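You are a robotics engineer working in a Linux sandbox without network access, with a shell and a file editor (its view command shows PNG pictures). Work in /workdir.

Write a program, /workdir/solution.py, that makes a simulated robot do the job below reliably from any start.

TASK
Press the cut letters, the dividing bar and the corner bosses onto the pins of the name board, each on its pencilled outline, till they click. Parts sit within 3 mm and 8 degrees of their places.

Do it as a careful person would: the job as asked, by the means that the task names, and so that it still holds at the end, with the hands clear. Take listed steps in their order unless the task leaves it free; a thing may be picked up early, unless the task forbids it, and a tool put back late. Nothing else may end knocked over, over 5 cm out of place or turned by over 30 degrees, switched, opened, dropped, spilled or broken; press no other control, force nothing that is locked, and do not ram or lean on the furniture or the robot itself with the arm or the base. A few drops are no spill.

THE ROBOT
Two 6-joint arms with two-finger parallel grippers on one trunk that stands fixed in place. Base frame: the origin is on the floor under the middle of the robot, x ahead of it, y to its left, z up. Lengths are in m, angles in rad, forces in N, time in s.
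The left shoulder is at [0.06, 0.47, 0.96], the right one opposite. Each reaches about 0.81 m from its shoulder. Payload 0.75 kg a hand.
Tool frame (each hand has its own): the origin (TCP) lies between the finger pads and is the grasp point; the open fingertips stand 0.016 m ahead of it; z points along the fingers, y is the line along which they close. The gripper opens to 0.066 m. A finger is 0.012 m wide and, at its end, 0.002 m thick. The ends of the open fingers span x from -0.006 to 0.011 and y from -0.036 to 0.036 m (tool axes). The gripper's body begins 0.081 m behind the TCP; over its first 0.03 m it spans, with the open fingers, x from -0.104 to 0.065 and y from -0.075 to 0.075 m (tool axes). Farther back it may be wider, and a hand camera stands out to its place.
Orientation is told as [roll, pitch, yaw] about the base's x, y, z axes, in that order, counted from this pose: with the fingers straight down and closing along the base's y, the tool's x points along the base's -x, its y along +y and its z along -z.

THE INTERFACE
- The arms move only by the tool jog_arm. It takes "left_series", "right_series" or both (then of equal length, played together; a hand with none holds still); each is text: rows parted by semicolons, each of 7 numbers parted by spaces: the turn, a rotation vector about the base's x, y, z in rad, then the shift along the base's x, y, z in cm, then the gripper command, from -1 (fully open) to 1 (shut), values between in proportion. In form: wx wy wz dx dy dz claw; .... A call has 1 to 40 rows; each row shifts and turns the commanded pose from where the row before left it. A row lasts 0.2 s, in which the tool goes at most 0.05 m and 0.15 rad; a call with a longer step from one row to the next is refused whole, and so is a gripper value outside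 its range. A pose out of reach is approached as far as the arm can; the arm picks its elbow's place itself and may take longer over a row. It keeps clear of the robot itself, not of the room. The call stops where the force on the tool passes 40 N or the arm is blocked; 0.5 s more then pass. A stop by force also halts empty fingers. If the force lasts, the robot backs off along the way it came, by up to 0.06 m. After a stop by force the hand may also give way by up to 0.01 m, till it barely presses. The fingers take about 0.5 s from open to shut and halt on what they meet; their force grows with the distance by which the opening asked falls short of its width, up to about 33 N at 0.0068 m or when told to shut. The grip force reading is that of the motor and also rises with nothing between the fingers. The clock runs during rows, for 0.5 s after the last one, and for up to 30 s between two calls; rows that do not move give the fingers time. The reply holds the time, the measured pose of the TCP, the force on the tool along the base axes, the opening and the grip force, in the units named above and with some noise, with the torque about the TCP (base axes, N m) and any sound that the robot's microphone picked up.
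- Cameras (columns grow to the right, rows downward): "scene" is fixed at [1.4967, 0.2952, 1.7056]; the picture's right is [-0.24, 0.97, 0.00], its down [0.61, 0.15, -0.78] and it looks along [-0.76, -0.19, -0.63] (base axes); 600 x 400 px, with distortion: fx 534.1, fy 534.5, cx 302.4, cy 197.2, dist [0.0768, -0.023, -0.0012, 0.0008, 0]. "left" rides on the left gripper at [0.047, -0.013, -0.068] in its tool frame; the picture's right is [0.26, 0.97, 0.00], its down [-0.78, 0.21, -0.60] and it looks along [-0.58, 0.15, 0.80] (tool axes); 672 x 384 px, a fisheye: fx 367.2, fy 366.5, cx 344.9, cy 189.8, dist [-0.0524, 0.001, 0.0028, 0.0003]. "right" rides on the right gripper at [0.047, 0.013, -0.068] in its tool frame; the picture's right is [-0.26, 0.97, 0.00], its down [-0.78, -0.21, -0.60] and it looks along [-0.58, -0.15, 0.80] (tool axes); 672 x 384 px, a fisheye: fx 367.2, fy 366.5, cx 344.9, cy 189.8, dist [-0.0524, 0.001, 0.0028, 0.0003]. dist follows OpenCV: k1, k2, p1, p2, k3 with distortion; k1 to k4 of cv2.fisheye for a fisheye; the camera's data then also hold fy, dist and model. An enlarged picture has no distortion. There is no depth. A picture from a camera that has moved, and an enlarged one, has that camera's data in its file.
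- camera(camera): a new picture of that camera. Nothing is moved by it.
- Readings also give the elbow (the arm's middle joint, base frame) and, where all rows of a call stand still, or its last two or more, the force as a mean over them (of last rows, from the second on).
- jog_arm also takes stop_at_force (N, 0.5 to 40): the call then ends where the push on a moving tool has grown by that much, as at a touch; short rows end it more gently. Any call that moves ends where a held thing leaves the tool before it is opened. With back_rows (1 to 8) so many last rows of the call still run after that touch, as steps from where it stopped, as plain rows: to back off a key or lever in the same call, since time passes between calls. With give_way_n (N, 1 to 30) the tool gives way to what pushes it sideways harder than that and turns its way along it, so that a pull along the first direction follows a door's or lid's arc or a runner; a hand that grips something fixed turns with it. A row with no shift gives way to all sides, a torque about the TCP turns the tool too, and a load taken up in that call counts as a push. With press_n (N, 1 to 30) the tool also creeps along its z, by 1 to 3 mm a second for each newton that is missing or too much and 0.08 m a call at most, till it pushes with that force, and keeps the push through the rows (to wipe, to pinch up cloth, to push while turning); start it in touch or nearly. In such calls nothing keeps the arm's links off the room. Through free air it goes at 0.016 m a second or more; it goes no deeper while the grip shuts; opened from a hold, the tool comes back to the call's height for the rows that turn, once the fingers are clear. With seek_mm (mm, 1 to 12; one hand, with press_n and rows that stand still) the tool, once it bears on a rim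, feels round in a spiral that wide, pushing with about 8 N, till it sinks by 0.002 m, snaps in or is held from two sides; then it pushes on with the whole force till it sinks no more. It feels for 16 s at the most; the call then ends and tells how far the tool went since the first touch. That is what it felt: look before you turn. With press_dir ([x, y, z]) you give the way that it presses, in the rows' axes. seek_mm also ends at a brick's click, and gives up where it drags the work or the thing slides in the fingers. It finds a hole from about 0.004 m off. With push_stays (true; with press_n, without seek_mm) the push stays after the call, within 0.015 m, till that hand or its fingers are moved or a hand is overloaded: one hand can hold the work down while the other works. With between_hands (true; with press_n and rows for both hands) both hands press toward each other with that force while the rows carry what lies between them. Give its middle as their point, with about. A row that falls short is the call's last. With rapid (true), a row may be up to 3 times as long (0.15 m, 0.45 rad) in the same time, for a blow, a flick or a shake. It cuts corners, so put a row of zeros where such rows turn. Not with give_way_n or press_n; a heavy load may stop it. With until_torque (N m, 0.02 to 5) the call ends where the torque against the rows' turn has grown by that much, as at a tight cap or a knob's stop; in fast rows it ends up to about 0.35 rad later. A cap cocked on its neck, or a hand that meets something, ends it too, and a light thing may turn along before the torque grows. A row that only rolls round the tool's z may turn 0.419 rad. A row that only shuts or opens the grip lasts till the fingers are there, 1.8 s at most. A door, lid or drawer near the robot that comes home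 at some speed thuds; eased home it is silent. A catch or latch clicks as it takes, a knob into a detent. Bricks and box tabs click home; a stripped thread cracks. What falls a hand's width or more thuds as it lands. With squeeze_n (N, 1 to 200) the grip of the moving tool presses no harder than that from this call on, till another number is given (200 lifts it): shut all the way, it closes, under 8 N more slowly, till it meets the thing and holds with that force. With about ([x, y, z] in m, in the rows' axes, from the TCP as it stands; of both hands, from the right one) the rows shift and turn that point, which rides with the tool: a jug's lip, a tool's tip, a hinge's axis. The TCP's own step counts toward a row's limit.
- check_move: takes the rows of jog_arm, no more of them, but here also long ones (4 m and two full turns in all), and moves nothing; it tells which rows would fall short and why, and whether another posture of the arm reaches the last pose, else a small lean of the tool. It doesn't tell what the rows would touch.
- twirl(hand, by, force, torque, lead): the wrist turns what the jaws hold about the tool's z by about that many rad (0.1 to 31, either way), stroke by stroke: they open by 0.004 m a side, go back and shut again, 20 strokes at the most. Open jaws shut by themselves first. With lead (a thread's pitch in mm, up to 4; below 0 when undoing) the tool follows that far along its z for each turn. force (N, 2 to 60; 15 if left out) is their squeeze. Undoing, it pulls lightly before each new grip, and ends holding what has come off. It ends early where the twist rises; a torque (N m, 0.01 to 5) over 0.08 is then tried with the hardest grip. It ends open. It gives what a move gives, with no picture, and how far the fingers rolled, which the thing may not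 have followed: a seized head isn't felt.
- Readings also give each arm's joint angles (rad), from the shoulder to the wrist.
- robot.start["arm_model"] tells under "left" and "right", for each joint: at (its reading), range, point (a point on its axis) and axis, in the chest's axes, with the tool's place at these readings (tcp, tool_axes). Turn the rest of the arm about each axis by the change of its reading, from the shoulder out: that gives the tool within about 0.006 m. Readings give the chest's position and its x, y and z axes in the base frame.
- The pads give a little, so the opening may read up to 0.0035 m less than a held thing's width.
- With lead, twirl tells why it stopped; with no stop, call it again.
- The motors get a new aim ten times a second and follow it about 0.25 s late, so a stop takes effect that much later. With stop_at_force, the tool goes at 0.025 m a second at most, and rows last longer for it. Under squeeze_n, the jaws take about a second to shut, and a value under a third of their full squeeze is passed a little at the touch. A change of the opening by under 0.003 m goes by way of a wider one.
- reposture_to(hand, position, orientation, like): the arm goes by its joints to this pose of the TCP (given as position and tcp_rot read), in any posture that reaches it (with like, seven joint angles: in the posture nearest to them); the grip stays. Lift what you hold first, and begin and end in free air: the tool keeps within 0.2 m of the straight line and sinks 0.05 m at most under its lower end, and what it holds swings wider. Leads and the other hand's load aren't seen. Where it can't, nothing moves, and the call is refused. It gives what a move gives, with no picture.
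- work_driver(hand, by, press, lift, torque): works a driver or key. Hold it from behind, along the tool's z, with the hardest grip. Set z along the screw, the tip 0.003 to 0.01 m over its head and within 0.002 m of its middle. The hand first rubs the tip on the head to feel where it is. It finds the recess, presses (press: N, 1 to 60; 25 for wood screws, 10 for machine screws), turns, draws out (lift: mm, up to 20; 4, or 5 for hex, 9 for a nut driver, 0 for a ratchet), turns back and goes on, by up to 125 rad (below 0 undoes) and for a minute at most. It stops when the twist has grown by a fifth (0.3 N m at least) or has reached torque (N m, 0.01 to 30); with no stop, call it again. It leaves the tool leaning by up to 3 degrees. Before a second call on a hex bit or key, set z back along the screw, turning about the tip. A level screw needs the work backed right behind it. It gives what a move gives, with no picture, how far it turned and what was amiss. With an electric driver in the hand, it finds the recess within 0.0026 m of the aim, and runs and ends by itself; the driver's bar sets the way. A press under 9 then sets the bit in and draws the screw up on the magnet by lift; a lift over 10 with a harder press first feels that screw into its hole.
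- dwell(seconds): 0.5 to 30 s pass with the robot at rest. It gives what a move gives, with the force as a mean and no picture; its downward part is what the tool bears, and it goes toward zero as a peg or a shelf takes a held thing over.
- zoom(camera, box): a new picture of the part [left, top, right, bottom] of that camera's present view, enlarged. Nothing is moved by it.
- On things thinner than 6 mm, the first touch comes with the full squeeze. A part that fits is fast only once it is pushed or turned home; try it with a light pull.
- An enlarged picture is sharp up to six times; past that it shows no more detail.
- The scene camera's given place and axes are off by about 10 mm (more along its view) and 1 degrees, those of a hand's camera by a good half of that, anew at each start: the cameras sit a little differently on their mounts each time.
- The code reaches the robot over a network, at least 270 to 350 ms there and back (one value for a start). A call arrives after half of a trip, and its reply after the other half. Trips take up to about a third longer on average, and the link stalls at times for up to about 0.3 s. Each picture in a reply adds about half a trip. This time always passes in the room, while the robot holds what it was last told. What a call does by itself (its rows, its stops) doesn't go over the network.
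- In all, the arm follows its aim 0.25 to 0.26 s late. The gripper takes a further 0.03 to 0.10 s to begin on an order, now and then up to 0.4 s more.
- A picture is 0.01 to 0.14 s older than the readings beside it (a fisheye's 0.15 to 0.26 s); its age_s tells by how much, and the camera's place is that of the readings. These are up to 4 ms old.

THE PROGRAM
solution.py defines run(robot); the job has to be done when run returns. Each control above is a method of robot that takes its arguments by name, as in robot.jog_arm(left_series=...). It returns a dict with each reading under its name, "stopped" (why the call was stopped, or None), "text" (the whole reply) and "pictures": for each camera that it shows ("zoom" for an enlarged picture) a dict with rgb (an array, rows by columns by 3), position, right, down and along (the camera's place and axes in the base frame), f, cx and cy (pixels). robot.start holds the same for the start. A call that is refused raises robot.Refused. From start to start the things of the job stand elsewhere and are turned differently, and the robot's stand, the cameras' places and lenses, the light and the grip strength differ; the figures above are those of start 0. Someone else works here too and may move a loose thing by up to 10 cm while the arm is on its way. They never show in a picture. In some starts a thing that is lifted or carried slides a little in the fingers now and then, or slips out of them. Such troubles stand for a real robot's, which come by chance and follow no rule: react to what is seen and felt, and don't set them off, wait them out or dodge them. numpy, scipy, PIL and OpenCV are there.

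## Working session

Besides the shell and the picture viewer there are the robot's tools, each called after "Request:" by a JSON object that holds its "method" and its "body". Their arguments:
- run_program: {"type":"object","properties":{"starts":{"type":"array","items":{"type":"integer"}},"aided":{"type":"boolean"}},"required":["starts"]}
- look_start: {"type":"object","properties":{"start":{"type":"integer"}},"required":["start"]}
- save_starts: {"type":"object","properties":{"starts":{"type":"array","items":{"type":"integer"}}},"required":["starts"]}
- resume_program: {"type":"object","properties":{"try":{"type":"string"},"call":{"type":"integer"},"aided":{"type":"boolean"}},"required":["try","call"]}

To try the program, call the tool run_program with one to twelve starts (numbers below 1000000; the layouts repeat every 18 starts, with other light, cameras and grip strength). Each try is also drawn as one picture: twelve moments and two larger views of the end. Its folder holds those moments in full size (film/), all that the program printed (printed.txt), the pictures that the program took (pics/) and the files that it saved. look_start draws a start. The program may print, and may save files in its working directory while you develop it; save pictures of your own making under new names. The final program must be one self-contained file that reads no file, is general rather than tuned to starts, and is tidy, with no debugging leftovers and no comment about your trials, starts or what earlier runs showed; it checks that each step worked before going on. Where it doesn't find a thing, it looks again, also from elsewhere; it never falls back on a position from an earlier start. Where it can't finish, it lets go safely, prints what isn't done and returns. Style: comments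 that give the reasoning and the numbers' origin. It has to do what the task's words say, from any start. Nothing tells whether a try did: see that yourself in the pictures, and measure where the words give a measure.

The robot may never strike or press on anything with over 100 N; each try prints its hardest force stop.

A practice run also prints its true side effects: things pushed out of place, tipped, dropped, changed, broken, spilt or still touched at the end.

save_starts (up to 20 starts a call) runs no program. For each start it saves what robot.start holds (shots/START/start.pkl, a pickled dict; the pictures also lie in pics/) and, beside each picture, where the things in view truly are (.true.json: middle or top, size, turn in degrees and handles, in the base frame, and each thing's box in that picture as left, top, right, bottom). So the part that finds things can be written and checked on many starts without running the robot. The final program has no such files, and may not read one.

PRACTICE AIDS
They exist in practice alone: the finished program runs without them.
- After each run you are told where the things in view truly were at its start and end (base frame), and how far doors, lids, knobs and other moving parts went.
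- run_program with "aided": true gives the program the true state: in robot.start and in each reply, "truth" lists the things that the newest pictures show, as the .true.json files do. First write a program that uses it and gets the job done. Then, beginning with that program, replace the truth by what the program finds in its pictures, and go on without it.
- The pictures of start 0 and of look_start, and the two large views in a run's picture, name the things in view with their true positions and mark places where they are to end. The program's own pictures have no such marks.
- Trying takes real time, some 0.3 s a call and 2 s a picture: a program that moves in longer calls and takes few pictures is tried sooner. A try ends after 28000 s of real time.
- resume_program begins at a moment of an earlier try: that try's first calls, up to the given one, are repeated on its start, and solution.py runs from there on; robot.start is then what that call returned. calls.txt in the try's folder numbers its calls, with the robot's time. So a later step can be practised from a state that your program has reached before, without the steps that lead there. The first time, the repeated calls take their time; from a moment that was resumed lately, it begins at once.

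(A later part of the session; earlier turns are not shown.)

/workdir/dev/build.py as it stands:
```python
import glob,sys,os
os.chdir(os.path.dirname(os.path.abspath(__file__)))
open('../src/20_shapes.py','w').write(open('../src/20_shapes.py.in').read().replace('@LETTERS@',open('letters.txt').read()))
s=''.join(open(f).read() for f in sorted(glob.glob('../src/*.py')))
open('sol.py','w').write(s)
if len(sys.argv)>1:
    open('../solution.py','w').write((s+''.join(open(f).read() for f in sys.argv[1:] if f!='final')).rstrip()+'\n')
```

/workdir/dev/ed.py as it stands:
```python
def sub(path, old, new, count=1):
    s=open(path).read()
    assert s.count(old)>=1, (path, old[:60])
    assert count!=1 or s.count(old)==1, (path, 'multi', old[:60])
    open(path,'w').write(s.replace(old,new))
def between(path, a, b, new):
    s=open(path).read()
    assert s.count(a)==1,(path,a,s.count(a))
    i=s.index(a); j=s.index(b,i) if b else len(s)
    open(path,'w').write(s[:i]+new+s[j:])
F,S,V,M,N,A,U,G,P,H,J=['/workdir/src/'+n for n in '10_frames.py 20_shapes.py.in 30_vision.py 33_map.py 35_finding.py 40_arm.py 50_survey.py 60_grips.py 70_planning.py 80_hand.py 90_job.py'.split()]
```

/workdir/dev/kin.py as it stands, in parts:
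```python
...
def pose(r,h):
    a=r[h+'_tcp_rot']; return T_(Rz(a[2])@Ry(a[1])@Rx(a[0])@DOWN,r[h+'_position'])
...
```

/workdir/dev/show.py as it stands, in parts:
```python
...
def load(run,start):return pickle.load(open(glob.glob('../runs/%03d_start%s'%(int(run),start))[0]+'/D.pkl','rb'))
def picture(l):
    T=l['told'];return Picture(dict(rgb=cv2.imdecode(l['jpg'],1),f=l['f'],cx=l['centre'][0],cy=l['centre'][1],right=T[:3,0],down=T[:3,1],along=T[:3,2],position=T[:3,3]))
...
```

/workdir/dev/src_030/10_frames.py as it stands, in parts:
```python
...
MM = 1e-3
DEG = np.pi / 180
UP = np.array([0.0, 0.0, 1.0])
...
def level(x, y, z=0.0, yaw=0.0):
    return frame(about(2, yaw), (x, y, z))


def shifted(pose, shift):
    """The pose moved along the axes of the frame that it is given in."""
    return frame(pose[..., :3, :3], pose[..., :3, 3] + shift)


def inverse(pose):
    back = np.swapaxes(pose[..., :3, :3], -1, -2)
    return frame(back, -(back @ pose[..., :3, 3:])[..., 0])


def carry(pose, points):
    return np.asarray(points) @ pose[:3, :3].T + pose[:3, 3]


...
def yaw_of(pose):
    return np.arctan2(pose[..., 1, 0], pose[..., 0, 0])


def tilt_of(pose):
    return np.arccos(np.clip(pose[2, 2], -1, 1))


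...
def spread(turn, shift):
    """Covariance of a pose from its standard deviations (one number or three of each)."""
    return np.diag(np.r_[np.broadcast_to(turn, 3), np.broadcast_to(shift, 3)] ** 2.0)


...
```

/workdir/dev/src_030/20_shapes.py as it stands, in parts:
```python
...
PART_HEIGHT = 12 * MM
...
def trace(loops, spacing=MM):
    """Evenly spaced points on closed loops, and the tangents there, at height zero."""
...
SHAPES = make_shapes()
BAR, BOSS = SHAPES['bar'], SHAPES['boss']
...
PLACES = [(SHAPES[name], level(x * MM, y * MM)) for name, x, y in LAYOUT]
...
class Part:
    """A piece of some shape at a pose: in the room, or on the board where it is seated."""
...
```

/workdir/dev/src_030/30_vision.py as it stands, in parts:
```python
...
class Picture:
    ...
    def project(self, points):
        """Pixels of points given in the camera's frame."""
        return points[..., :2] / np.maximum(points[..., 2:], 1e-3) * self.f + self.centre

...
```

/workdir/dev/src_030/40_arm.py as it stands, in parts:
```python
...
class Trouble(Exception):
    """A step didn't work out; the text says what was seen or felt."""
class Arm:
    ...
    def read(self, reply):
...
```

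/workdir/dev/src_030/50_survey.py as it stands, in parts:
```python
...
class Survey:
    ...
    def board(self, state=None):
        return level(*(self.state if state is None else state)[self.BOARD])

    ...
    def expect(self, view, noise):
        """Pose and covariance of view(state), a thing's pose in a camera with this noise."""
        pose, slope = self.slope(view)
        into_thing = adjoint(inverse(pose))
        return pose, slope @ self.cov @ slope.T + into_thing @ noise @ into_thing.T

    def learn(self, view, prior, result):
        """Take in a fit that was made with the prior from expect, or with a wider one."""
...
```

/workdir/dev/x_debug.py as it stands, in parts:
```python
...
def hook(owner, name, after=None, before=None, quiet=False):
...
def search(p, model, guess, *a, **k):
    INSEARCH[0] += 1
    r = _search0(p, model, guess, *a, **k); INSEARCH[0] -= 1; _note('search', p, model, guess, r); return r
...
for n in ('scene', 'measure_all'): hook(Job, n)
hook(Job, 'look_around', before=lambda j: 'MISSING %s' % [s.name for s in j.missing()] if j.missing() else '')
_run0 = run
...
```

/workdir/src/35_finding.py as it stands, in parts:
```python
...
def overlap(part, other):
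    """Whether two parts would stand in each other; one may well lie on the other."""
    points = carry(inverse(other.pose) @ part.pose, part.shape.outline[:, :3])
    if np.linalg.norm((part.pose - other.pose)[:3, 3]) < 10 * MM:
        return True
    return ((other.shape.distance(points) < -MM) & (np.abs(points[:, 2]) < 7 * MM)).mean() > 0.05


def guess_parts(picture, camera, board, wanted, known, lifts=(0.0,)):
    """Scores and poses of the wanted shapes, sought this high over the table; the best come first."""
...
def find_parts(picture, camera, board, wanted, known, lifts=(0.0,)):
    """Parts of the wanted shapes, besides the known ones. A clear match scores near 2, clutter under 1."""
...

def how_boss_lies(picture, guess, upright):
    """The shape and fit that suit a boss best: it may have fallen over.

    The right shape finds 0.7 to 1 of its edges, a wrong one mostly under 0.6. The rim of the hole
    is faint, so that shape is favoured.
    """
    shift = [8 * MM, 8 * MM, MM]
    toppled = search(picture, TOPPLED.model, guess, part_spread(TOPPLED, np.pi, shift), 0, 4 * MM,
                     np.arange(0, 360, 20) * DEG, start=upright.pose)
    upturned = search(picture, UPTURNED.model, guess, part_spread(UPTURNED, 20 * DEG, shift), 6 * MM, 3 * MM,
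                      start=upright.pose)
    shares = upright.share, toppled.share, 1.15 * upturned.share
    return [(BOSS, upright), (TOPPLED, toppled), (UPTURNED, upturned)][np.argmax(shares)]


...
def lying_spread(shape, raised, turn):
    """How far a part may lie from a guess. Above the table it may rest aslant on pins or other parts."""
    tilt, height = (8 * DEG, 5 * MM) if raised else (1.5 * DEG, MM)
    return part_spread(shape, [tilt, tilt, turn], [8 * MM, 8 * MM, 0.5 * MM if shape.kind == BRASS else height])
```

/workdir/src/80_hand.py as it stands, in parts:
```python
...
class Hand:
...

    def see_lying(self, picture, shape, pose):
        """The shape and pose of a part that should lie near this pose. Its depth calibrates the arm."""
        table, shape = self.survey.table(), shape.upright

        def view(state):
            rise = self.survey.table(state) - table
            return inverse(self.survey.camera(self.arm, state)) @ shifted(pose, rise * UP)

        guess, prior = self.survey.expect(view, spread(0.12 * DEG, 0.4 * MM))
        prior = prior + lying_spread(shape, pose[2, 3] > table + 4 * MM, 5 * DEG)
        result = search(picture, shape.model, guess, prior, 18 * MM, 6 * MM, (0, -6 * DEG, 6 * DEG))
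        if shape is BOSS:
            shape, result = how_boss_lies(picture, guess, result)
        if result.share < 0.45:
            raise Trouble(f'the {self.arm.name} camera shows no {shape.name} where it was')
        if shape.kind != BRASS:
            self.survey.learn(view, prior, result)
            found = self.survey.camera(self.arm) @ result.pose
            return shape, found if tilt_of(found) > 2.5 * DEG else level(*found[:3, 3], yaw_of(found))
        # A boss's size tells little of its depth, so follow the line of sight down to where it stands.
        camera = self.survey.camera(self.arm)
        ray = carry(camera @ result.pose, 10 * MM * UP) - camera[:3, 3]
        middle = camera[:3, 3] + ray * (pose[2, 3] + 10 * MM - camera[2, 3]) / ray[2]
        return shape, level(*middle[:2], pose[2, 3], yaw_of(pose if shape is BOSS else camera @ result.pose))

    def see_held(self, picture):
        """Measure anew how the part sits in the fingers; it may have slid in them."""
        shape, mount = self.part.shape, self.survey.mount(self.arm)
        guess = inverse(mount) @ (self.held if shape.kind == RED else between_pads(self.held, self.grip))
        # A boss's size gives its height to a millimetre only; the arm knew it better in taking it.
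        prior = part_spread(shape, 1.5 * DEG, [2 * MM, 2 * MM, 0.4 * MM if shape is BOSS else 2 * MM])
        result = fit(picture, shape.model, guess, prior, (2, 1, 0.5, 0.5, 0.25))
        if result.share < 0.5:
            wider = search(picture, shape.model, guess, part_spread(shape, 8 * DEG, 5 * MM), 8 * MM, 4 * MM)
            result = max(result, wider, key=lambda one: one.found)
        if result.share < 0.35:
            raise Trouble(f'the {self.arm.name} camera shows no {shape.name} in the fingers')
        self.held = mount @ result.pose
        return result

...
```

```bash
cd /workdir/dev; cat > /tmp/e1.py <<'EOF'
import sys; sys.path.insert(0,'/workdir/dev')
from ed import *
between(H, "    def see_lying(self", "    def see_held(self", '''    def see_lying(self, picture, shape, pose):
        """The shape and pose of a part that should lie near this pose. Its depth calibrates the arm."""
        table, shape = self.survey.table(), shape.upright

        def view(state):
            rise = self.survey.table(state) - table
            return inverse(self.survey.camera(self.arm, state)) @ shifted(pose, rise * UP)

        guess, prior = self.survey.expect(view, spread(0.12 * DEG, 0.4 * MM))
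        prior = prior + lying_spread(shape, pose[2, 3] > table + 4 * MM, 5 * DEG)
        if shape is BOSS:
            return self.see_boss(picture, pose, guess, prior)
        result = search(picture, shape.model, guess, prior, 18 * MM, 6 * MM, (0, -6 * DEG, 6 * DEG))
        if result.share < 0.45:
            raise Trouble(f'the {self.arm.name} camera shows no {shape.name} where it was')
        self.survey.learn(view, prior, result)
        found = self.survey.camera(self.arm) @ result.pose
        return shape, found if tilt_of(found) > 2.5 * DEG else level(*found[:3, 3], yaw_of(found))

    def see_boss(self, picture, pose, guess, prior):
        """A boss's size tells little of its depth, so the line of sight is followed to where it stands.

        One that seemed to stand on the board may be on a letter, if that fits clearly better.
        """
        ground, camera = pose[2, 3], self.survey.camera(self.arm)
        shape, result = how_boss_lies(picture, guess, prior)
        if result.share < 0.7 and abs(ground - self.survey.board()[2, 3]) < 4 * MM:
            higher = how_boss_lies(picture, guess @ level(0, 0, PART_HEIGHT), prior)
            if higher[1].share > result.share + 0.15:
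                (shape, result), ground = higher, ground + PART_HEIGHT
        if result.share < 0.45:
            raise Trouble(f'the {self.arm.name} camera shows no boss where it was')
        ray = carry(camera @ result.pose, 10 * MM * UP) - camera[:3, 3]
        middle = camera[:3, 3] + ray * (ground + 10 * MM - camera[2, 3]) / ray[2]
        return shape, level(*middle[:2], ground, yaw_of(pose if shape is BOSS else camera @ result.pose))

''')
sub(N, '''def how_boss_lies(picture, guess, upright):''', '''def how_boss_lies(picture, guess, prior):''')
sub(N, '''    shift = [8 * MM, 8 * MM, MM]
    toppled''', '''    shift = [8 * MM, 8 * MM, MM]
    upright = search(picture, BOSS.model, guess, prior, 18 * MM, 6 * MM)
    toppled''')
sub('/workdir/dev/x_debug.py', "hook(Job, 'look_around', before=lambda j:", "hook(Job, 'look_around', before=lambda j, s:")
EOF
python3 /tmp/e1.py; python3 build.py x_debug.py x_drops.py; ls; ls /workdir /workdir/tries 2>/dev/null | head -80; cat ov.sh; cat c5.py | head -40
```

```text
T6.pkl
TR.pkl
b1.py
b2.py
b3.py
b4.py
bf.pkl
bo1.py
bo2.py
bo3.py
build.py
c1.py
c5.py
crop.py
dr.py
e1.py
e2.py
e20.py
e21.py
e22.py
e3.py
e4.py
ed.py
fing.pkl
gen_drawing.py
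kin.py
letters.txt
lint.py
m1.py
m2.py
m3.py
m4.py
maps
mb.py
model1.pkl
out.sh
ov.sh
p1.py
p10.py
p11.py
p2.py
p3.py
p5.py
p6.py
p6a.txt
p7.py
p8.py
p9.py
pins.pkl
q1.py
q2.py
q3.py
q4.py
q5.py
r1.py
s1.py
s2.py
s3.py
s4.py
show.py
sol.py
src_019
src_027
src_030
t1.py
t2.py
t3.py
t4.py
t5.py
t6.py
t7.py
tex.npy
v1.py
views.pkl
vz.py
x1.py
x2.py
x3.py
x4.py
x5.py
x6.py
x7.py
x_bar.py
x_base.py
x_debug.py
x_drops.py
x_probe.py
x_roll.py
x_topple.py
/workdir:
dev
pics
runs
shots
solution.py
src
start0
v
#!/bin/bash
# usage: ov.sh RUN START : one line per leg
awk '/=====/{if(l)print l; l=$1" "$4" "$5" c"$7" p"$9} /HEARD/{l=l" ["$3($5=="None"?"":" "$5" "$6" "$7" "$8" "$9)"]"} /threaded/{l=l" "$3} /FINAL/{l=l" F"$4} /push_on/{l=l" PUSH"} /!! carry_out/{$1=$2=$3="";l=l" !!"$0} /slid/{if($0!~/\[0\. 0\. 0\.\]/ && $0!=s){l=l" slid";s=$0}} /MISSING/{l=l" LOOK"} END{print l}' /workdir/runs/$(printf %03d $1)_start$2/trace.txt | cut -c1-190
from show import *
import re,time
np.set_printoptions(suppress=True,precision=1)
for d in sorted(glob.glob('../runs/02[78]_*')):
    L=pickle.load(open(d+'/D.pkl','rb'));o=''
    for i,l in enumerate(L):
        if 'arm' not in l or l['held'] is not None or not l['fits']:continue
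        e,T=l['fits'][0]
        if set(e[:,6])!={4} or l['opening']<.06:continue
        if len(l['fits'])>1 and set(l['fits'][1][0][:,6])!={4}:continue
        p=picture(l);cam=l['camera'];W=cam@T;tab=l['state'][38]-.012
        z=tab if (W[2,3]<tab+.011 or '028' in d) else tab+.012
        ray=carry(W,.01*UP)-cam[:3,3];m=cam[:3,3]+ray*(z+.01-cam[2,3])/ray[2]
        g=inverse(cam)@level(m[0]+.002,m[1]-.002,z)
        pr=spread(.3*DEG,MM)
        r=search(p,BOSS.model,g,pr+lying_spread(BOSS,False,5*DEG),18*MM,6*MM)
        t=search(p,TOPPLED.model,g,pr+part_spread(TOPPLED,3.0,[8*MM,8*MM,.5*MM]),0,4*MM,np.arange(0,360,20)*DEG,start=r.pose)
        u=search(p,UPTURNED.model,g,pr+part_spread(UPTURNED,20*DEG,[8*MM,8*MM,.5*MM]),6*MM,3*MM,start=r.pose)
        o+=' %d:%.0f/%.0f/%.0f'%(i,r.share*100,t.share*100,u.share*100)
    print(d[8:],o,flush=True)
```

```bash
cd /workdir/dev; cat show.py | head -30; ls ../runs | grep ^029; cat > f1.py <<'EOF'
from show import *
import time
np.set_printoptions(suppress=True,precision=1)
for d in sorted(glob.glob('../runs/029_*')):
    L=pickle.load(open(d+'/D.pkl','rb'))
    tr=open(d+'/trace.txt').read().split('\n')
    st=[l for l in tr if ' stock ' in l]
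    k=0
    for i,l in enumerate(L):
        if not l['tag'].startswith('scene'): continue
        line=st[k]; k+=1
        if 'missing []' in line: continue
        p=picture(l);cam=l['camera'];board=l['board']
        seated=[Part(SHAPES[n],board@q) for n,q in l['seated']]
        wanted=[s for s,_ in PLACES]
        for q in seated: wanted.remove(q.shape)
        t=time.time()
        f=find_parts(p,cam,board,wanted,seated)
        miss=list(wanted)
        for q in f: miss.remove(q.shape)
        g=guess_parts(picture(l),cam,board,miss,seated+f)
        print(d[8:],i,'was',line[line.index('missing'):].split('board')[0],'now',[s.name for s in miss],[(q.shape.name,round(s,2),(q.pose[:3,3]*1e3).round().tolist(),round(tilt_of(q.pose)/DEG)) for s,q in g[:2]],'%.0fs'%(time.time()-t),flush=True)
EOF
timeout 550 python3 f1.py; grep -h DROP ../runs/029_*/trace.txt | cut -c1-200 | head -40
```

```text
import sys,pickle,glob
from sol import *;from vz import *
def load(run,start):return pickle.load(open(glob.glob('../runs/%03d_start%s'%(int(run),start))[0]+'/D.pkl','rb'))
def picture(l):
    T=l['told'];return Picture(dict(rgb=cv2.imdecode(l['jpg'],1),f=l['f'],cx=l['centre'][0],cy=l['centre'][1],right=T[:3,0],down=T[:3,1],along=T[:3,2],position=T[:3,3]))
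if __name__=='__main__':
    ims=[];lab=[];n=int(sys.argv[2])
    for spec in sys.argv[3:]:
        st,sel=spec.split(':');L=load(sys.argv[1],st)
        for i in eval('np.r_[%s]'%sel.replace('-',':')):
            if i>=len(L):break
            l=L[i];E=[moved(e,T) for e,T in l['fits']]
            ims.append(overlay(picture(l),np.vstack(E) if E else np.zeros((0,7)),np.eye(4)));lab.append('%s:%d t%s'%(st,i,l['tag']))
    grid(ims,'../v/a.png',n,1900//n if n>2 else 900*(3-n),labels=lab)
029_start19
029_start22
029_start24
029_start29
029_start33
029_start46
029_start19 34 was missing ['ni']  now ['ni'] [('ni', np.float64(0.98), [433.0, -59.0, 743.0], 1), ('ni', np.float64(0.93), [433.0, -59.0, 744.0], 1)] 12s
029_start19 44 was missing ['ni', 'ya']  now ['ni'] [('ni', np.float64(0.98), [433.0, -59.0, 743.0], 1), ('ni', np.float64(0.93), [433.0, -59.0, 744.0], 1)] 12s
029_start19 62 was missing ['ni', 'ya']  now ['ni'] [('ni', np.float64(0.99), [428.0, -56.0, 743.0], 1), ('ni', np.float64(0.92), [428.0, -56.0, 743.0], 1)] 13s
029_start19 97 was missing ['ya']  now [] [] 8s
029_start19 113 was missing ['ya']  now ['ya'] [('ya', np.float64(1.46), [470.0, 112.0, 757.0], 10), ('ya', np.float64(0.67), [484.0, 133.0, 766.0], 14)] 9s
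029_start19 114 was missing ['ya']  now ['ya'] [('ya', np.float64(1.45), [470.0, 112.0, 757.0], 10), ('ya', np.float64(0.67), [485.0, 133.0, 766.0], 12)] 8s
029_start19 116 was missing ['ya']  now [] [] 6s
029_start19 118 was missing ['ya']  now ['ya'] [('ya', np.float64(1.22), [472.0, 111.0, 759.0], 10), ('ya', np.float64(0.46), [468.0, 140.0, 759.0], 4)] 8s
029_start19 144 was missing ['ya']  now [] [] 6s
029_start19 166 was missing ['ya']  now ['ya'] [('ya', np.float64(1.46), [468.0, 102.0, 756.0], 9), ('ya', np.float64(0.65), [481.0, 150.0, 761.0], 10)] 7s
029_start19 190 was missing ['ya']  now [] [] 6s
029_start19 198 was missing ['ya']  now [] [] 6s
029_start22 16 was missing ['ni']  now ['ni'] [('ni', np.float64(0.53), [505.0, -289.0, 744.0], 2), ('ni', np.float64(0.32), [496.0, -298.0, 744.0], 2)] 15s
029_start22 28 was missing ['ni']  now ['ni'] [('ni', np.float64(0.54), [505.0, -289.0, 743.0], 4), ('ni', np.float64(0.33), [514.0, -284.0, 744.0], 3)] 15s
029_start22 43 was missing ['ni', 'o']  now ['ni', 'o'] [('o', np.float64(0.84), [487.0, -244.0, 745.0], 6), ('o', np.float64(0.78), [487.0, -245.0, 745.0], 6)] 13s
029_start22 53 was missing ['ni', 'o']  now ['bar'] [('bar', np.float64(1.38), [479.0, -348.0, 743.0], 0), ('bar', np.float64(1.21), [476.0, -371.0, 743.0], 1)] 16s
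029_start24 42 was missing ['ya']  now [] [] 12s
029_start24 52 was missing ['ya']  now [] [] 12s
029_start29 16 was missing ['da']  now ['da'] [('da', np.float64(0.93), [509.0, -115.0, 740.0], 1), ('da', np.float64(0.51), [492.0, -106.0, 740.0], 2)] 15s
029_start29 26 was missing ['da']  now ['da'] [('da', np.float64(0.95), [509.0, -115.0, 740.0], 1), ('da', np.float64(0.53), [491.0, -105.0, 740.0], 2)] 16s
029_start29 42 was missing ['da']  now ['da'] [('da', np.float64(0.95), [509.0, -115.0, 741.0], 1), ('da', np.float64(0.52), [492.0, -107.0, 741.0], 1)] 15s
029_start29 52 was missing ['da', 'ni']  now ['da', 'ni'] [('da', np.float64(0.95), [509.0, -115.0, 741.0], 1), ('ni', np.float64(0.56), [509.0, -116.0, 741.0], 2)] 17s
  246    DROP ni [('weight', [765, 165, 763], 0)]
  566    DROP o [('weight', [765, 165, 763], 0)]
  700    DROP ya [('letter', [501, 143, 767], 12), ('weight', [765, 165, 763], 0)]
  839    DROP aa [('letter', [501, 143, 767], 12), ('weight', [765, 165, 763], 0)]
 1867    DROP bar [('letter', [480, 119, 766], 10), ('bar', [404, -52, 746], 90), ('weight', [765, 165, 763], 0)]
 1931    DROP bar [('letter', [479, 118, 766], 10), ('bar', [458, 206, 771], 91), ('weight', [765, 165, 763], 0)]
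  194    DROP ni [('letter', [508, -286, 753], 16)]
  375    DROP aa [('letter', [594, 152, 762], 13), ('letter', [508, -286, 753], 16), ('weight', [815, 115, 763], 0)]
  599    DROP o [('letter', [498, -239, 757], 129), ('letter', [508, -287, 753], 16)]
  731    DROP ya [('letter', [498, -239, 757], 129), ('letter', [508, -287, 753], 16), ('letter', [511, 62, 762], 7), ('weight', [815, 115, 763], 0)]
  611    DROP ya [('letter', [693, 274, 748], 3), ('letter', [466, 145, 766], 14), ('weight', [765, 115, 763], 0)]
  742    DROP aa [('letter', [693, 274, 748], 3), ('letter', [466, 145, 766], 14), ('weight', [765, 115, 763], 0)]
  194    DROP aa [('weight', [815, 115, 763], 0)]
  467    DROP ni []
  185    DROP ni [('weight', [815, 115, 763], 0)]
  344    DROP aa [('weight', [815, 115, 763], 0)]
```

```bash
cd /workdir/dev; cat > f2.py <<'EOF'
from show import *
ims=[];lab=[]
for st,i,c in ((19,113,(470,112)),(19,34,(433,-59)),(22,53,(490,-290)),(29,16,(509,-115)),(22,16,(505,-289)),(19,166,(468,102))):
    l=load(29,st)[i];p=picture(l);cam=l['camera']
    px=p.project(carry(inverse(cam),np.r_[np.array(c)*MM,.75])).astype(int)
    x0,y0=max(px[0]-150,0),max(px[1]-100,0)
    ims.append(cv2.resize(np.uint8(p.rgb[y0:y0+200,x0:x0+300]),(600,400),interpolation=cv2.INTER_CUBIC));lab.append('%d:%d'%(st,i))
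im=np.vstack([np.hstack(ims[:3]),np.hstack(ims[3:])]);cv2.imwrite('../v/a.png',im[...,::-1])
EOF
python3 f2.py
```

```text
(no output)
```

View /workdir/v/a.png

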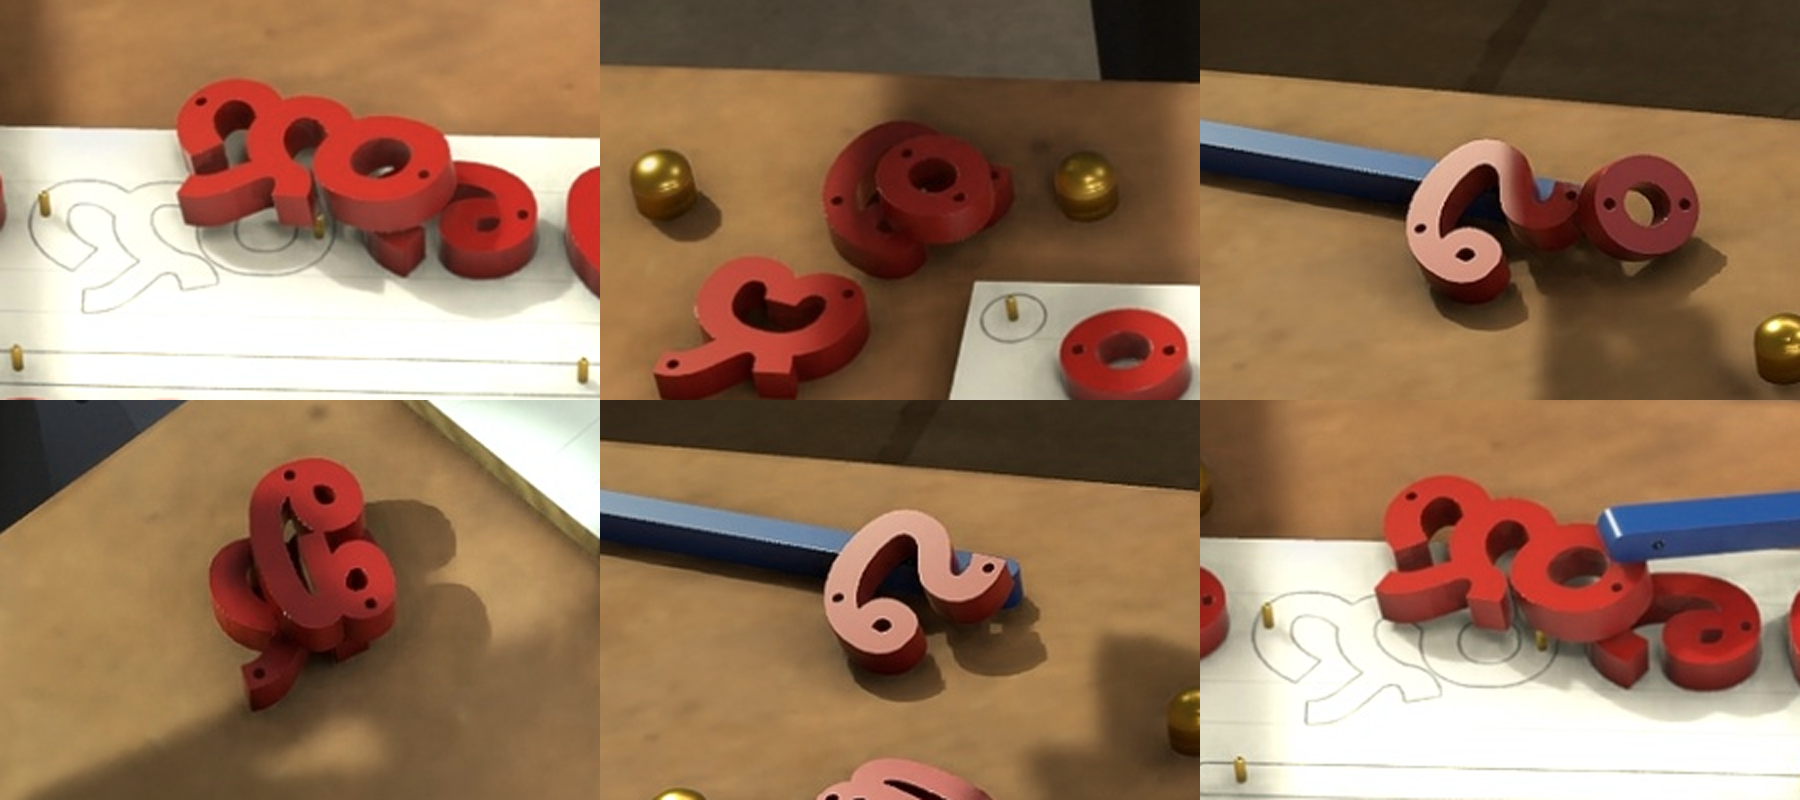

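```bash
cd /workdir/dev; cat > /tmp/e1.py <<'EOF'
import sys; sys.path.insert(0,'/workdir/dev')
from ed import *
sub(H, '''        """The shape and pose of a part that should lie near this pose. Its depth calibrates the arm."""
''', '''        """The shape and pose of a part that should lie near this pose. Its depth calibrates the arm.

        After a poor fit it is sought one part's height further up, as it may lie on another one.
        """
''')
sub(H, '''        result = search(picture, shape.model, guess, prior, 18 * MM, 6 * MM, (0, -6 * DEG, 6 * DEG))
        if result.share < 0.45:''', '''        turns, wide = (0, -6 * DEG, 6 * DEG), prior + 2 * lying_spread(shape, True, 5 * DEG)
        result = search(picture, shape.model, guess, prior, 18 * MM, 6 * MM, turns)
        if result.share < 0.6:
            higher = search(picture, shape.model, guess, wide, 24 * MM, 6 * MM, turns,
                            start=shifted(guess, PART_HEIGHT * guess[:3, 2]))
            if higher.share > result.share + 0.15:
                result, prior = higher, wide
        if result.share < 0.45:''')
sub(H, '''        """A boss's size tells little of its depth, so the line of sight is followed to where it stands.

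        One that seemed to stand on the board may be on a letter, if that fits clearly better.
        """
''', '''        """A boss's size tells little of its depth, so the line of sight is followed to where it stands."""
''')
sub(H, "if result.share < 0.7 and abs(ground - self.survey.board()[2, 3]) < 4 * MM:", "if result.share < 0.6:")
sub(H, "start=shifted(guess, PART_HEIGHT * guess[:3, 2]))", "start=guess @ level(0, 0, PART_HEIGHT))")
sub(N, "< 7 * MM)).mean() > 0.05", "< 7 * MM)).mean() > 0.2")
EOF
python3 /tmp/e1.py; python3 build.py x_debug.py x_drops.py; cat > f3.py <<'EOF'
from show import *
import time,re
for d in sorted(glob.glob('../runs/%s_*'%sys.argv[1])):
    L=pickle.load(open(d+'/D.pkl','rb'));o=''
    for i,l in enumerate(L):
        if not l['tag'].startswith('scene'): continue
        p=picture(l);cam=l['camera'];board=l['board']
        seated=[Part(SHAPES[n],board@q) for n,q in l['seated']]
        wanted=[s for s,_ in PLACES]
        for q in seated: wanted.remove(q.shape)
        f=find_parts(p,cam,board,wanted,seated)
        old=np.array([(cam@T)[:3,3] for e,T in l['fits']])
        dev=[np.linalg.norm(old-q.pose[:3,3],axis=1).min() for q in f] if len(old) else [0]
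        o+=' %d:%d/%d/%d %.0f'%(i,len(f),len(old),len(wanted),max(dev+[0])*1e3)
    print(d[8:],o,flush=True)
EOF
timeout 560 python3 f3.py 027
```

```text
027_start48  6:13/13/13 1
027_start49  6:13/13/13 0 36:9/9/9 0
027_start50  13:13/13/13 1
027_start51  6:13/13/13 0 110:1/1/1 0
027_start52  6:13/13/13 0 93:1/1/1 0 96:1/1/1 0
027_start53  6:13/13/13 0 8:13/13/13 0 12:13/13/13 1 19:12/12/12 0
027_start54  6:13/13/13 0
027_start55  6:13/13/13 0
027_start64  6:13/13/13 0
027_start65  6:13/13/13 0 17:12/12/12 1 46:7/7/7 0
```

Request:
{"method": "run_program", "body": {"starts": [46,19,22,24,29,33], "aided": true}}

```text
start 46: the program ran to its end; ended at 2160 s after 1201 calls; force stops 0; side effects: none; picture: runs/031_start46/film.png
truly, at the start (base frame, m): name board middle [0.451, 0.17, 0.75], turned -93.0 degrees; cut letter middle [0.54, -0.31, 0.746], turned 149.0 degrees; cut letter middle [0.525, 0.56, 0.746], turned -177.0 degrees; cut letter middle [0.47, -0.13, 0.746], turned 79.0 degrees; cut letter middle [0.486, -0.055, 0.746], turned -83.0 degrees; cut letter middle [0.629, 0.035, 0.746], turned 115.0 degrees; cut letter middle [0.624, 0.329, 0.747], turned -142.0 degrees; cut letter middle [0.585, 0.404, 0.746], turned 2.0 degrees; cut letter middle [0.408, 0.427, 0.746], turned -11.0 degrees; dividing bar middle [0.47, -0.239, 0.746], turned -3.0 degrees; corner boss middle [0.569, -0.101, 0.748], turned 59.0 degrees; corner boss middle [0.394, -0.042, 0.748], turned 106.0 degrees; corner boss middle [0.384, 0.512, 0.748], turned -74.0 degrees; corner boss middle [0.458, 0.467, 0.748], turned -114.0 degrees; clip jaw middle [0.62, 0.487, 0.754], turned to -0.0 degrees (shut 0.0, open 40.0); binder clip middle [0.625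, 0.485, 0.748], turned 160.0 degrees
truly, at the end (base frame, m): name board middle [0.442, 0.173, 0.75], turned -94.0 degrees; cut letter middle [0.487, 0.251, 0.758], turned -94.0 degrees; cut letter middle [0.49, 0.187, 0.758], turned -94.0 degrees; cut letter middle [0.476, 0.136, 0.758], turned 85.0 degrees; cut letter middle [0.483, 0.084, 0.758], turned -94.0 degrees; cut letter middle [0.402, 0.277, 0.758], turned -94.0 degrees; cut letter middle [0.391, 0.218, 0.758], turned -94.0 degrees; cut letter middle [0.393, 0.138, 0.758], turned -94.0 degrees; cut letter middle [0.377, 0.068, 0.758], turned 85.0 degrees; dividing bar middle [0.442, 0.173, 0.758], turned 86.0 degrees; corner boss middle [0.352, 0.033, 0.761], turned 82.0 degrees; corner boss middle [0.512, 0.022, 0.761], turned 94.0 degrees; corner boss middle [0.373, 0.324, 0.761], turned -110.0 degrees; corner boss middle [0.532, 0.313, 0.761], turned 172.0 degrees
truly, parts that move: clip jaw turns from 0 (shut) to 40 (open) degrees: -0 at the start, -0 to -0 on the way, -0 at the end
Trying again: the ni has left the fingers.
Trying again: the aa has left the fingers.
Trying again: the o has left the fingers.
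Trying again: the na has left the fingers.
Trying again: the bar has left the fingers.
Trying again: the bar has left the fingers.
Trying again: the boss has left the fingers.
Trying again: the boss has left the fingers.
Trying again: the boss has left the fingers.
All 13 parts are pressed on.
sim 2160 real 1990

start 19: the program ran to its end; ended at 2141 s after 1225 calls; force stops 0; side effects: none; picture: runs/031_start19/film.png
truly, at the start (base frame, m): name board middle [0.564, 0.143, 0.75], turned -89.0 degrees; cut letter middle [0.554, -0.292, 0.746], turned -121.0 degrees; cut letter middle [0.423, 0.479, 0.746], turned -84.0 degrees; cut letter middle [0.464, -0.268, 0.746], turned 107.0 degrees; cut letter middle [0.53, -0.084, 0.746], turned -94.0 degrees; cut letter middle [0.624, -0.086, 0.746], turned 116.0 degrees; cut letter middle [0.51, 0.53, 0.746], turned 179.0 degrees; cut letter middle [0.656, 0.37, 0.746], turned 83.0 degrees; cut letter middle [0.504, 0.347, 0.746], turned 155.0 degrees; dividing bar middle [0.517, -0.193, 0.746], turned -11.0 degrees; corner boss middle [0.43, -0.125, 0.748], turned 133.0 degrees; corner boss middle [0.425, 0.007, 0.748], turned -59.0 degrees; corner boss middle [0.596, 0.457, 0.748], turned 73.0 degrees; corner boss middle [0.442, 0.553, 0.748], turned -22.0 degrees; set square middle [0.693, 0.326, 0.741], turned 102.0 degrees; clip jaw middle [0.67, 0.487, 0.754], turned to -0.0 degrees (shut 0.0, open 40.0)
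truly, at the end (base frame, m): name board middle [0.55, 0.114, 0.75], turned -89.0 degrees; cut letter middle [0.588, 0.196, 0.758], turned -89.0 degrees; cut letter middle [0.596, 0.132, 0.758], turned -89.0 degrees; cut letter middle [0.587, 0.08, 0.758], turned 91.0 degrees; cut letter middle [0.598, 0.029, 0.758], turned -89.0 degrees; cut letter middle [0.501, 0.214, 0.758], turned -89.0 degrees; cut letter middle [0.494, 0.154, 0.758], turned -89.0 degrees; cut letter middle [0.503, 0.075, 0.758], turned -89.0 degrees; cut letter middle [0.494, 0.004, 0.758], turned -88.0 degrees; dividing bar middle [0.55, 0.114, 0.758], turned -89.0 degrees; corner boss middle [0.472, -0.033, 0.761], turned 150.0 degrees; corner boss middle [0.628, 0.261, 0.761], turned -64.0 degrees; corner boss middle [0.632, -0.031, 0.761], turned -18.0 degrees; corner boss middle [0.468, 0.259, 0.761], turned -54.0 degrees
truly, parts that move: clip jaw turns from 0 (shut) to 40 (open) degrees: -0 at the start, -0 to -0 on the way, -0 at the end
Trying again: the ni has left the fingers.
Trying again: the o has left the fingers.
Trying again: the ya has left the fingers.
Trying again: the aa has left the fingers.
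Trying again: the bar has left the fingers.
Trying again: the bar has left the fingers.
Trying again: the boss has left the fingers.
Trying again: the boss has left the fingers.
Trying again: the boss has left the fingers.
All 13 parts are pressed on.
sim 2141 real 1875

start 22: the program ran to its end; ended at 3383 s after 1549 calls; force stops 0; side effects: nb boss on the floor; picture: runs/031_start22/film.png
truly, at the start (base frame, m): name board middle [0.577, 0.097, 0.75], turned -94.0 degrees; cut letter middle [0.607, -0.245, 0.746], turned -113.0 degrees; cut letter middle [0.609, 0.46, 0.746], turned -153.0 degrees; cut letter middle [0.64, -0.139, 0.746], turned -167.0 degrees; cut letter middle [0.48, -0.144, 0.746], turned 61.0 degrees; cut letter middle [0.691, -0.328, 0.746], turned 80.0 degrees; cut letter middle [0.695, 0.336, 0.746], turned 97.0 degrees; cut letter middle [0.609, 0.348, 0.746], turned -78.0 degrees; cut letter middle [0.533, 0.316, 0.746], turned -108.0 degrees; dividing bar middle [0.477, -0.349, 0.746], turned 83.0 degrees; corner boss middle [0.617, -0.316, 0.748], turned 51.0 degrees; corner boss middle [0.548, -0.178, 0.748], turned -97.0 degrees; corner boss middle [0.485, 0.393, 0.748], turned 87.0 degrees; corner boss middle [0.467, 0.355, 0.748], turned -99.0 degrees
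truly, at the end (base frame, m): name board middle [0.556, 0.079, 0.75], turned -93.0 degrees; cut letter middle [0.598, 0.159, 0.758], turned -92.0 degrees; cut letter middle [0.603, 0.095, 0.758], turned -93.0 degrees; cut letter middle [0.494, -0.027, 0.758], turned -93.0 degrees; cut letter middle [0.599, -0.008, 0.758], turned -93.0 degrees; cut letter middle [0.513, 0.182, 0.758], turned -93.0 degrees; cut letter middle [0.503, 0.123, 0.758], turned -92.0 degrees; cut letter middle [0.507, 0.043, 0.758], turned -93.0 degrees; cut letter middle [0.591, 0.043, 0.758], turned -92.0 degrees; dividing bar middle [0.502, 0.266, 0.746], turned 14.0 degrees; corner boss middle [0.629, -0.07, 0.761], turned 49.0 degrees; corner boss middle [0.469, -0.063, 0.761], turned -82.0 degrees; corner boss middle [0.299, 0.345, 0.009], turned -10.0 degrees; corner boss middle [0.482, 0.229, 0.761], turned -96.0 degrees
truly, parts that move: clip jaw turns from 0 (shut) to 40 (open) degrees: -0 at the start, -0 to -0 on the way, -0 at the end
Trying again: the ni has left the fingers.
Trying again: the aa has left the fingers.
Trying again: the aa has left the fingers.
Trying again: the da has left the fingers.
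Trying again: the o has left the fingers.
Trying again: the ya has left the fingers.
Trying again: the la has left the fingers.
Trying again: the bar has left the fingers.
Trying again: the fingers did not shut to the width of the bar.
Trying again: the left camera shows no bar where it was.
Trying again: the left arm is badly placed for the next move.
Trying again: the fingers did not shut to the width of the bar.
Trying again: the bar has left the fingers.
Trying again: the boss has left the fingers.
Trying again: the boss has left the fingers.
Trying again: the boss has left the fingers.
Looking again: a part is missing or out of reach.
Looking again: a part is missing or out of reach.
Looking again: a part is missing or out of reach.
Not pressed on: bar, boss.
sim 3375 real 2931

start 24: the program ran to its end; ended at 1578 s after 700 calls; force stops 0; side effects: none; picture: runs/031_start24/film.png
truly, at the start (base frame, m): name board middle [0.513, 0.096, 0.75], turned -86.0 degrees; cut letter middle [0.45, -0.121, 0.746], turned -69.0 degrees; cut letter middle [0.693, 0.274, 0.748], turned -173.0 degrees; cut letter middle [0.64, -0.348, 0.746], turned 109.0 degrees; cut letter middle [0.652, -0.114, 0.746], turned -5.0 degrees; cut letter middle [0.422, -0.39, 0.746], turned 19.0 degrees; cut letter middle [0.42, 0.396, 0.746], turned 174.0 degrees; cut letter middle [0.508, 0.331, 0.746], turned 87.0 degrees; cut letter middle [0.537, 0.511, 0.746], turned -62.0 degrees; dividing bar middle [0.515, -0.285, 0.746], turned 0.0 degrees; corner boss middle [0.536, -0.115, 0.748], turned 11.0 degrees; corner boss middle [0.652, -0.187, 0.748], turned -89.0 degrees; corner boss middle [0.691, 0.374, 0.748], turned -154.0 degrees; corner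 boss middle [0.608, 0.369, 0.748], turned -89.0 degrees
truly, at the end (base frame, m): name board middle [0.491, 0.111, 0.75], turned -85.0 degrees; cut letter middle [0.496, 0.071, 0.758], turned -75.0 degrees; cut letter middle [0.536, 0.132, 0.758], turned -86.0 degrees; cut letter middle [0.53, 0.079, 0.758], turned 95.0 degrees; cut letter middle [0.463, -0.277, 0.758], turned 143.0 degrees; cut letter middle [0.435, 0.208, 0.758], turned -85.0 degrees; cut letter middle [0.433, 0.147, 0.758], turned -86.0 degrees; cut letter middle [0.447, 0.069, 0.758], turned -85.0 degrees; cut letter middle [0.442, -0.003, 0.758], turned -88.0 degrees; dividing bar middle [0.515, -0.285, 0.746], turned 0.0 degrees; corner boss middle [0.536, -0.115, 0.748], turned 11.0 degrees; corner boss middle [0.652, -0.187, 0.748], turned -89.0 degrees; corner boss middle [0.691, 0.374, 0.748], turned -154.0 degrees; corner boss middle [0.608, 0.369, 0.748], turned -89.0 degrees
truly, parts that move: clip jaw turns from 0 (shut) to 40 (open) degrees: -0 at the start, -0 to -0 on the way, -0 at the end
Trying again: the ya has left the fingers.
Trying again: the aa has left the fingers.
Trying again: the left arm stopped: stopped in row 33 (left hand): the held thing left the tool; the commanded pose is now the measured one.
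Trying again: the da has left the fingers.
Trying again: the fingers did not get down beside the aa.
Trying again: the fingers did not get down beside the aa.
Looking for the board again: the right arm could not be calibrated.
Looking for the board again: the right arm could not be calibrated.
Looking for the board again: the right arm could not be calibrated.
Giving up: the board could not be measured.
Not pressed on: aa, da, bar, boss, boss, boss, boss.
sim 1578 real 1367

start 29: the program ran to its end; ended at 2666 s after 1590 calls; force stops 0; side effects: none; picture: runs/031_start29/film.png
truly, at the start (base frame, m): name board middle [0.551, 0.123, 0.75], turned -88.0 degrees; cut letter middle [0.595, -0.173, 0.746], turned 100.0 degrees; cut letter middle [0.523, 0.489, 0.746], turned -131.0 degrees; cut letter middle [0.675, -0.17, 0.746], turned -157.0 degrees; cut letter middle [0.507, -0.115, 0.746], turned -117.0 degrees; cut letter middle [0.588, -0.399, 0.746], turned -4.0 degrees; cut letter middle [0.48, 0.359, 0.746], turned -170.0 degrees; cut letter middle [0.655, 0.351, 0.746], turned 163.0 degrees; cut letter middle [0.636, 0.517, 0.746], turned -18.0 degrees; dividing bar middle [0.6, -0.298, 0.746], turned 0.0 degrees; corner boss middle [0.653, -0.085, 0.748], turned -138.0 degrees; corner boss middle [0.477, -0.266, 0.748], turned 63.0 degrees; corner boss middle [0.575, 0.387, 0.748], turned 150.0 degrees; corner boss middle [0.46, 0.447, 0.748], turned -90.0 degrees
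truly, at the end (base frame, m): name board middle [0.526, 0.101, 0.75], turned -86.0 degrees; cut letter middle [0.559, 0.185, 0.758], turned -86.0 degrees; cut letter middle [0.571, 0.122, 0.758], turned -85.0 degrees; cut letter middle [0.477, -0.012, 0.758], turned -87.0 degrees; cut letter middle [0.58, 0.019, 0.758], turned -86.0 degrees; cut letter middle [0.471, 0.198, 0.758], turned -85.0 degrees; cut letter middle [0.468, 0.138, 0.758], turned -85.0 degrees; cut letter middle [0.482, 0.059, 0.758], turned -86.0 degrees; cut letter middle [0.565, 0.07, 0.758], turned -83.0 degrees; dividing bar middle [0.526, 0.101, 0.758], turned -86.0 degrees; corner boss middle [0.617, -0.038, 0.761], turned -125.0 degrees; corner boss middle [0.458, -0.051, 0.761], turned 66.0 degrees; corner boss middle [0.594, 0.253, 0.761], turned 155.0 degrees; corner boss middle [0.435, 0.241, 0.761], turned -71.0 degrees
truly, parts that move: clip jaw turns from 0 (shut) to 40 (open) degrees: -0 at the start, -0 to -0 on the way, -0 at the end
Trying again: the aa has left the fingers.
Trying again: the da has left the fingers.
Trying again: the la has left the fingers.
Trying again: the o has left the fingers.
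Trying again: the na has left the fingers.
Trying again: the ya has left the fingers.
Trying again: the bar has left the fingers.
Trying again: the boss has left the fingers.
Trying again: the boss has left the fingers.
Trying again: the boss has left the fingers.
All 13 parts are pressed on.
sim 2666 real 2375

start 33: the program ran to its end; ended at 2532 s after 1309 calls; force stops 0; side effects: none; picture: runs/031_start33/film.png
truly, at the start (base frame, m): name board middle [0.583, 0.084, 0.75], turned -94.0 degrees; cut letter middle [0.554, -0.243, 0.746], turned -76.0 degrees; cut letter middle [0.739, 0.345, 0.746], turned 174.0 degrees; cut letter middle [0.636, -0.211, 0.746], turned 55.0 degrees; cut letter middle [0.474, -0.152, 0.746], turned -82.0 degrees; cut letter middle [0.669, -0.136, 0.746], turned -94.0 degrees; cut letter middle [0.54, 0.416, 0.746], turned -68.0 degrees; cut letter middle [0.625, 0.361, 0.746], turned 94.0 degrees; cut letter middle [0.486, 0.34, 0.746], turned -75.0 degrees; dividing bar middle [0.618, -0.319, 0.746], turned -2.0 degrees; corner boss middle [0.461, -0.291, 0.748], turned 95.0 degrees; corner boss middle [0.621, -0.279, 0.748], turned -49.0 degrees; corner boss middle [0.597, 0.437, 0.748], turned -162.0 degrees; corner boss middle [0.465, 0.449, 0.748], turned 112.0 degrees; clip jaw middle [0.72, 0.437, 0.754], turned to -0.0 degrees (shut 0.0, open 40.0); binder clip middle [0.725, 0.435, 0.748], turned 160.0 degrees
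truly, at the end (base frame, m): name board middle [0.562, 0.081, 0.75], turned -93.0 degrees; cut letter middle [0.606, 0.16, 0.758], turned -93.0 degrees; cut letter middle [0.61, 0.096, 0.758], turned -93.0 degrees; cut letter middle [0.597, 0.045, 0.758], turned 87.0 degrees; cut letter middle [0.605, -0.007, 0.758], turned -93.0 degrees; cut letter middle [0.52, 0.184, 0.758], turned -93.0 degrees; cut letter middle [0.51, 0.125, 0.758], turned -93.0 degrees; cut letter middle [0.513, 0.045, 0.758], turned -93.0 degrees; cut letter middle [0.499, -0.025, 0.758], turned -93.0 degrees; dividing bar middle [0.562, 0.081, 0.758], turned 87.0 degrees; corner boss middle [0.475, -0.061, 0.761], turned 100.0 degrees; corner boss middle [0.635, -0.069, 0.761], turned -17.0 degrees; corner boss middle [0.49, 0.231, 0.761], turned -176.0 degrees; corner boss middle [0.65, 0.223, 0.761], turned 111.0 degrees
truly, parts that move: clip jaw turns from 0 (shut) to 40 (open) degrees: -0 at the start, -0 to -0 on the way, -0 at the end
Trying again: the da has left the fingers.
Trying again: the o has left the fingers.
Trying again: the la has left the fingers.
Trying again: the aa has left the fingers.
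Trying again: the na has left the fingers.
Trying again: the bar has left the fingers.
Trying again: the bar has left the fingers.
Trying again: the boss has left the fingers.
Trying again: the boss has left the fingers.
Trying again: the boss has left the fingers.
All 13 parts are pressed on.
sim 2531 real 2171
```

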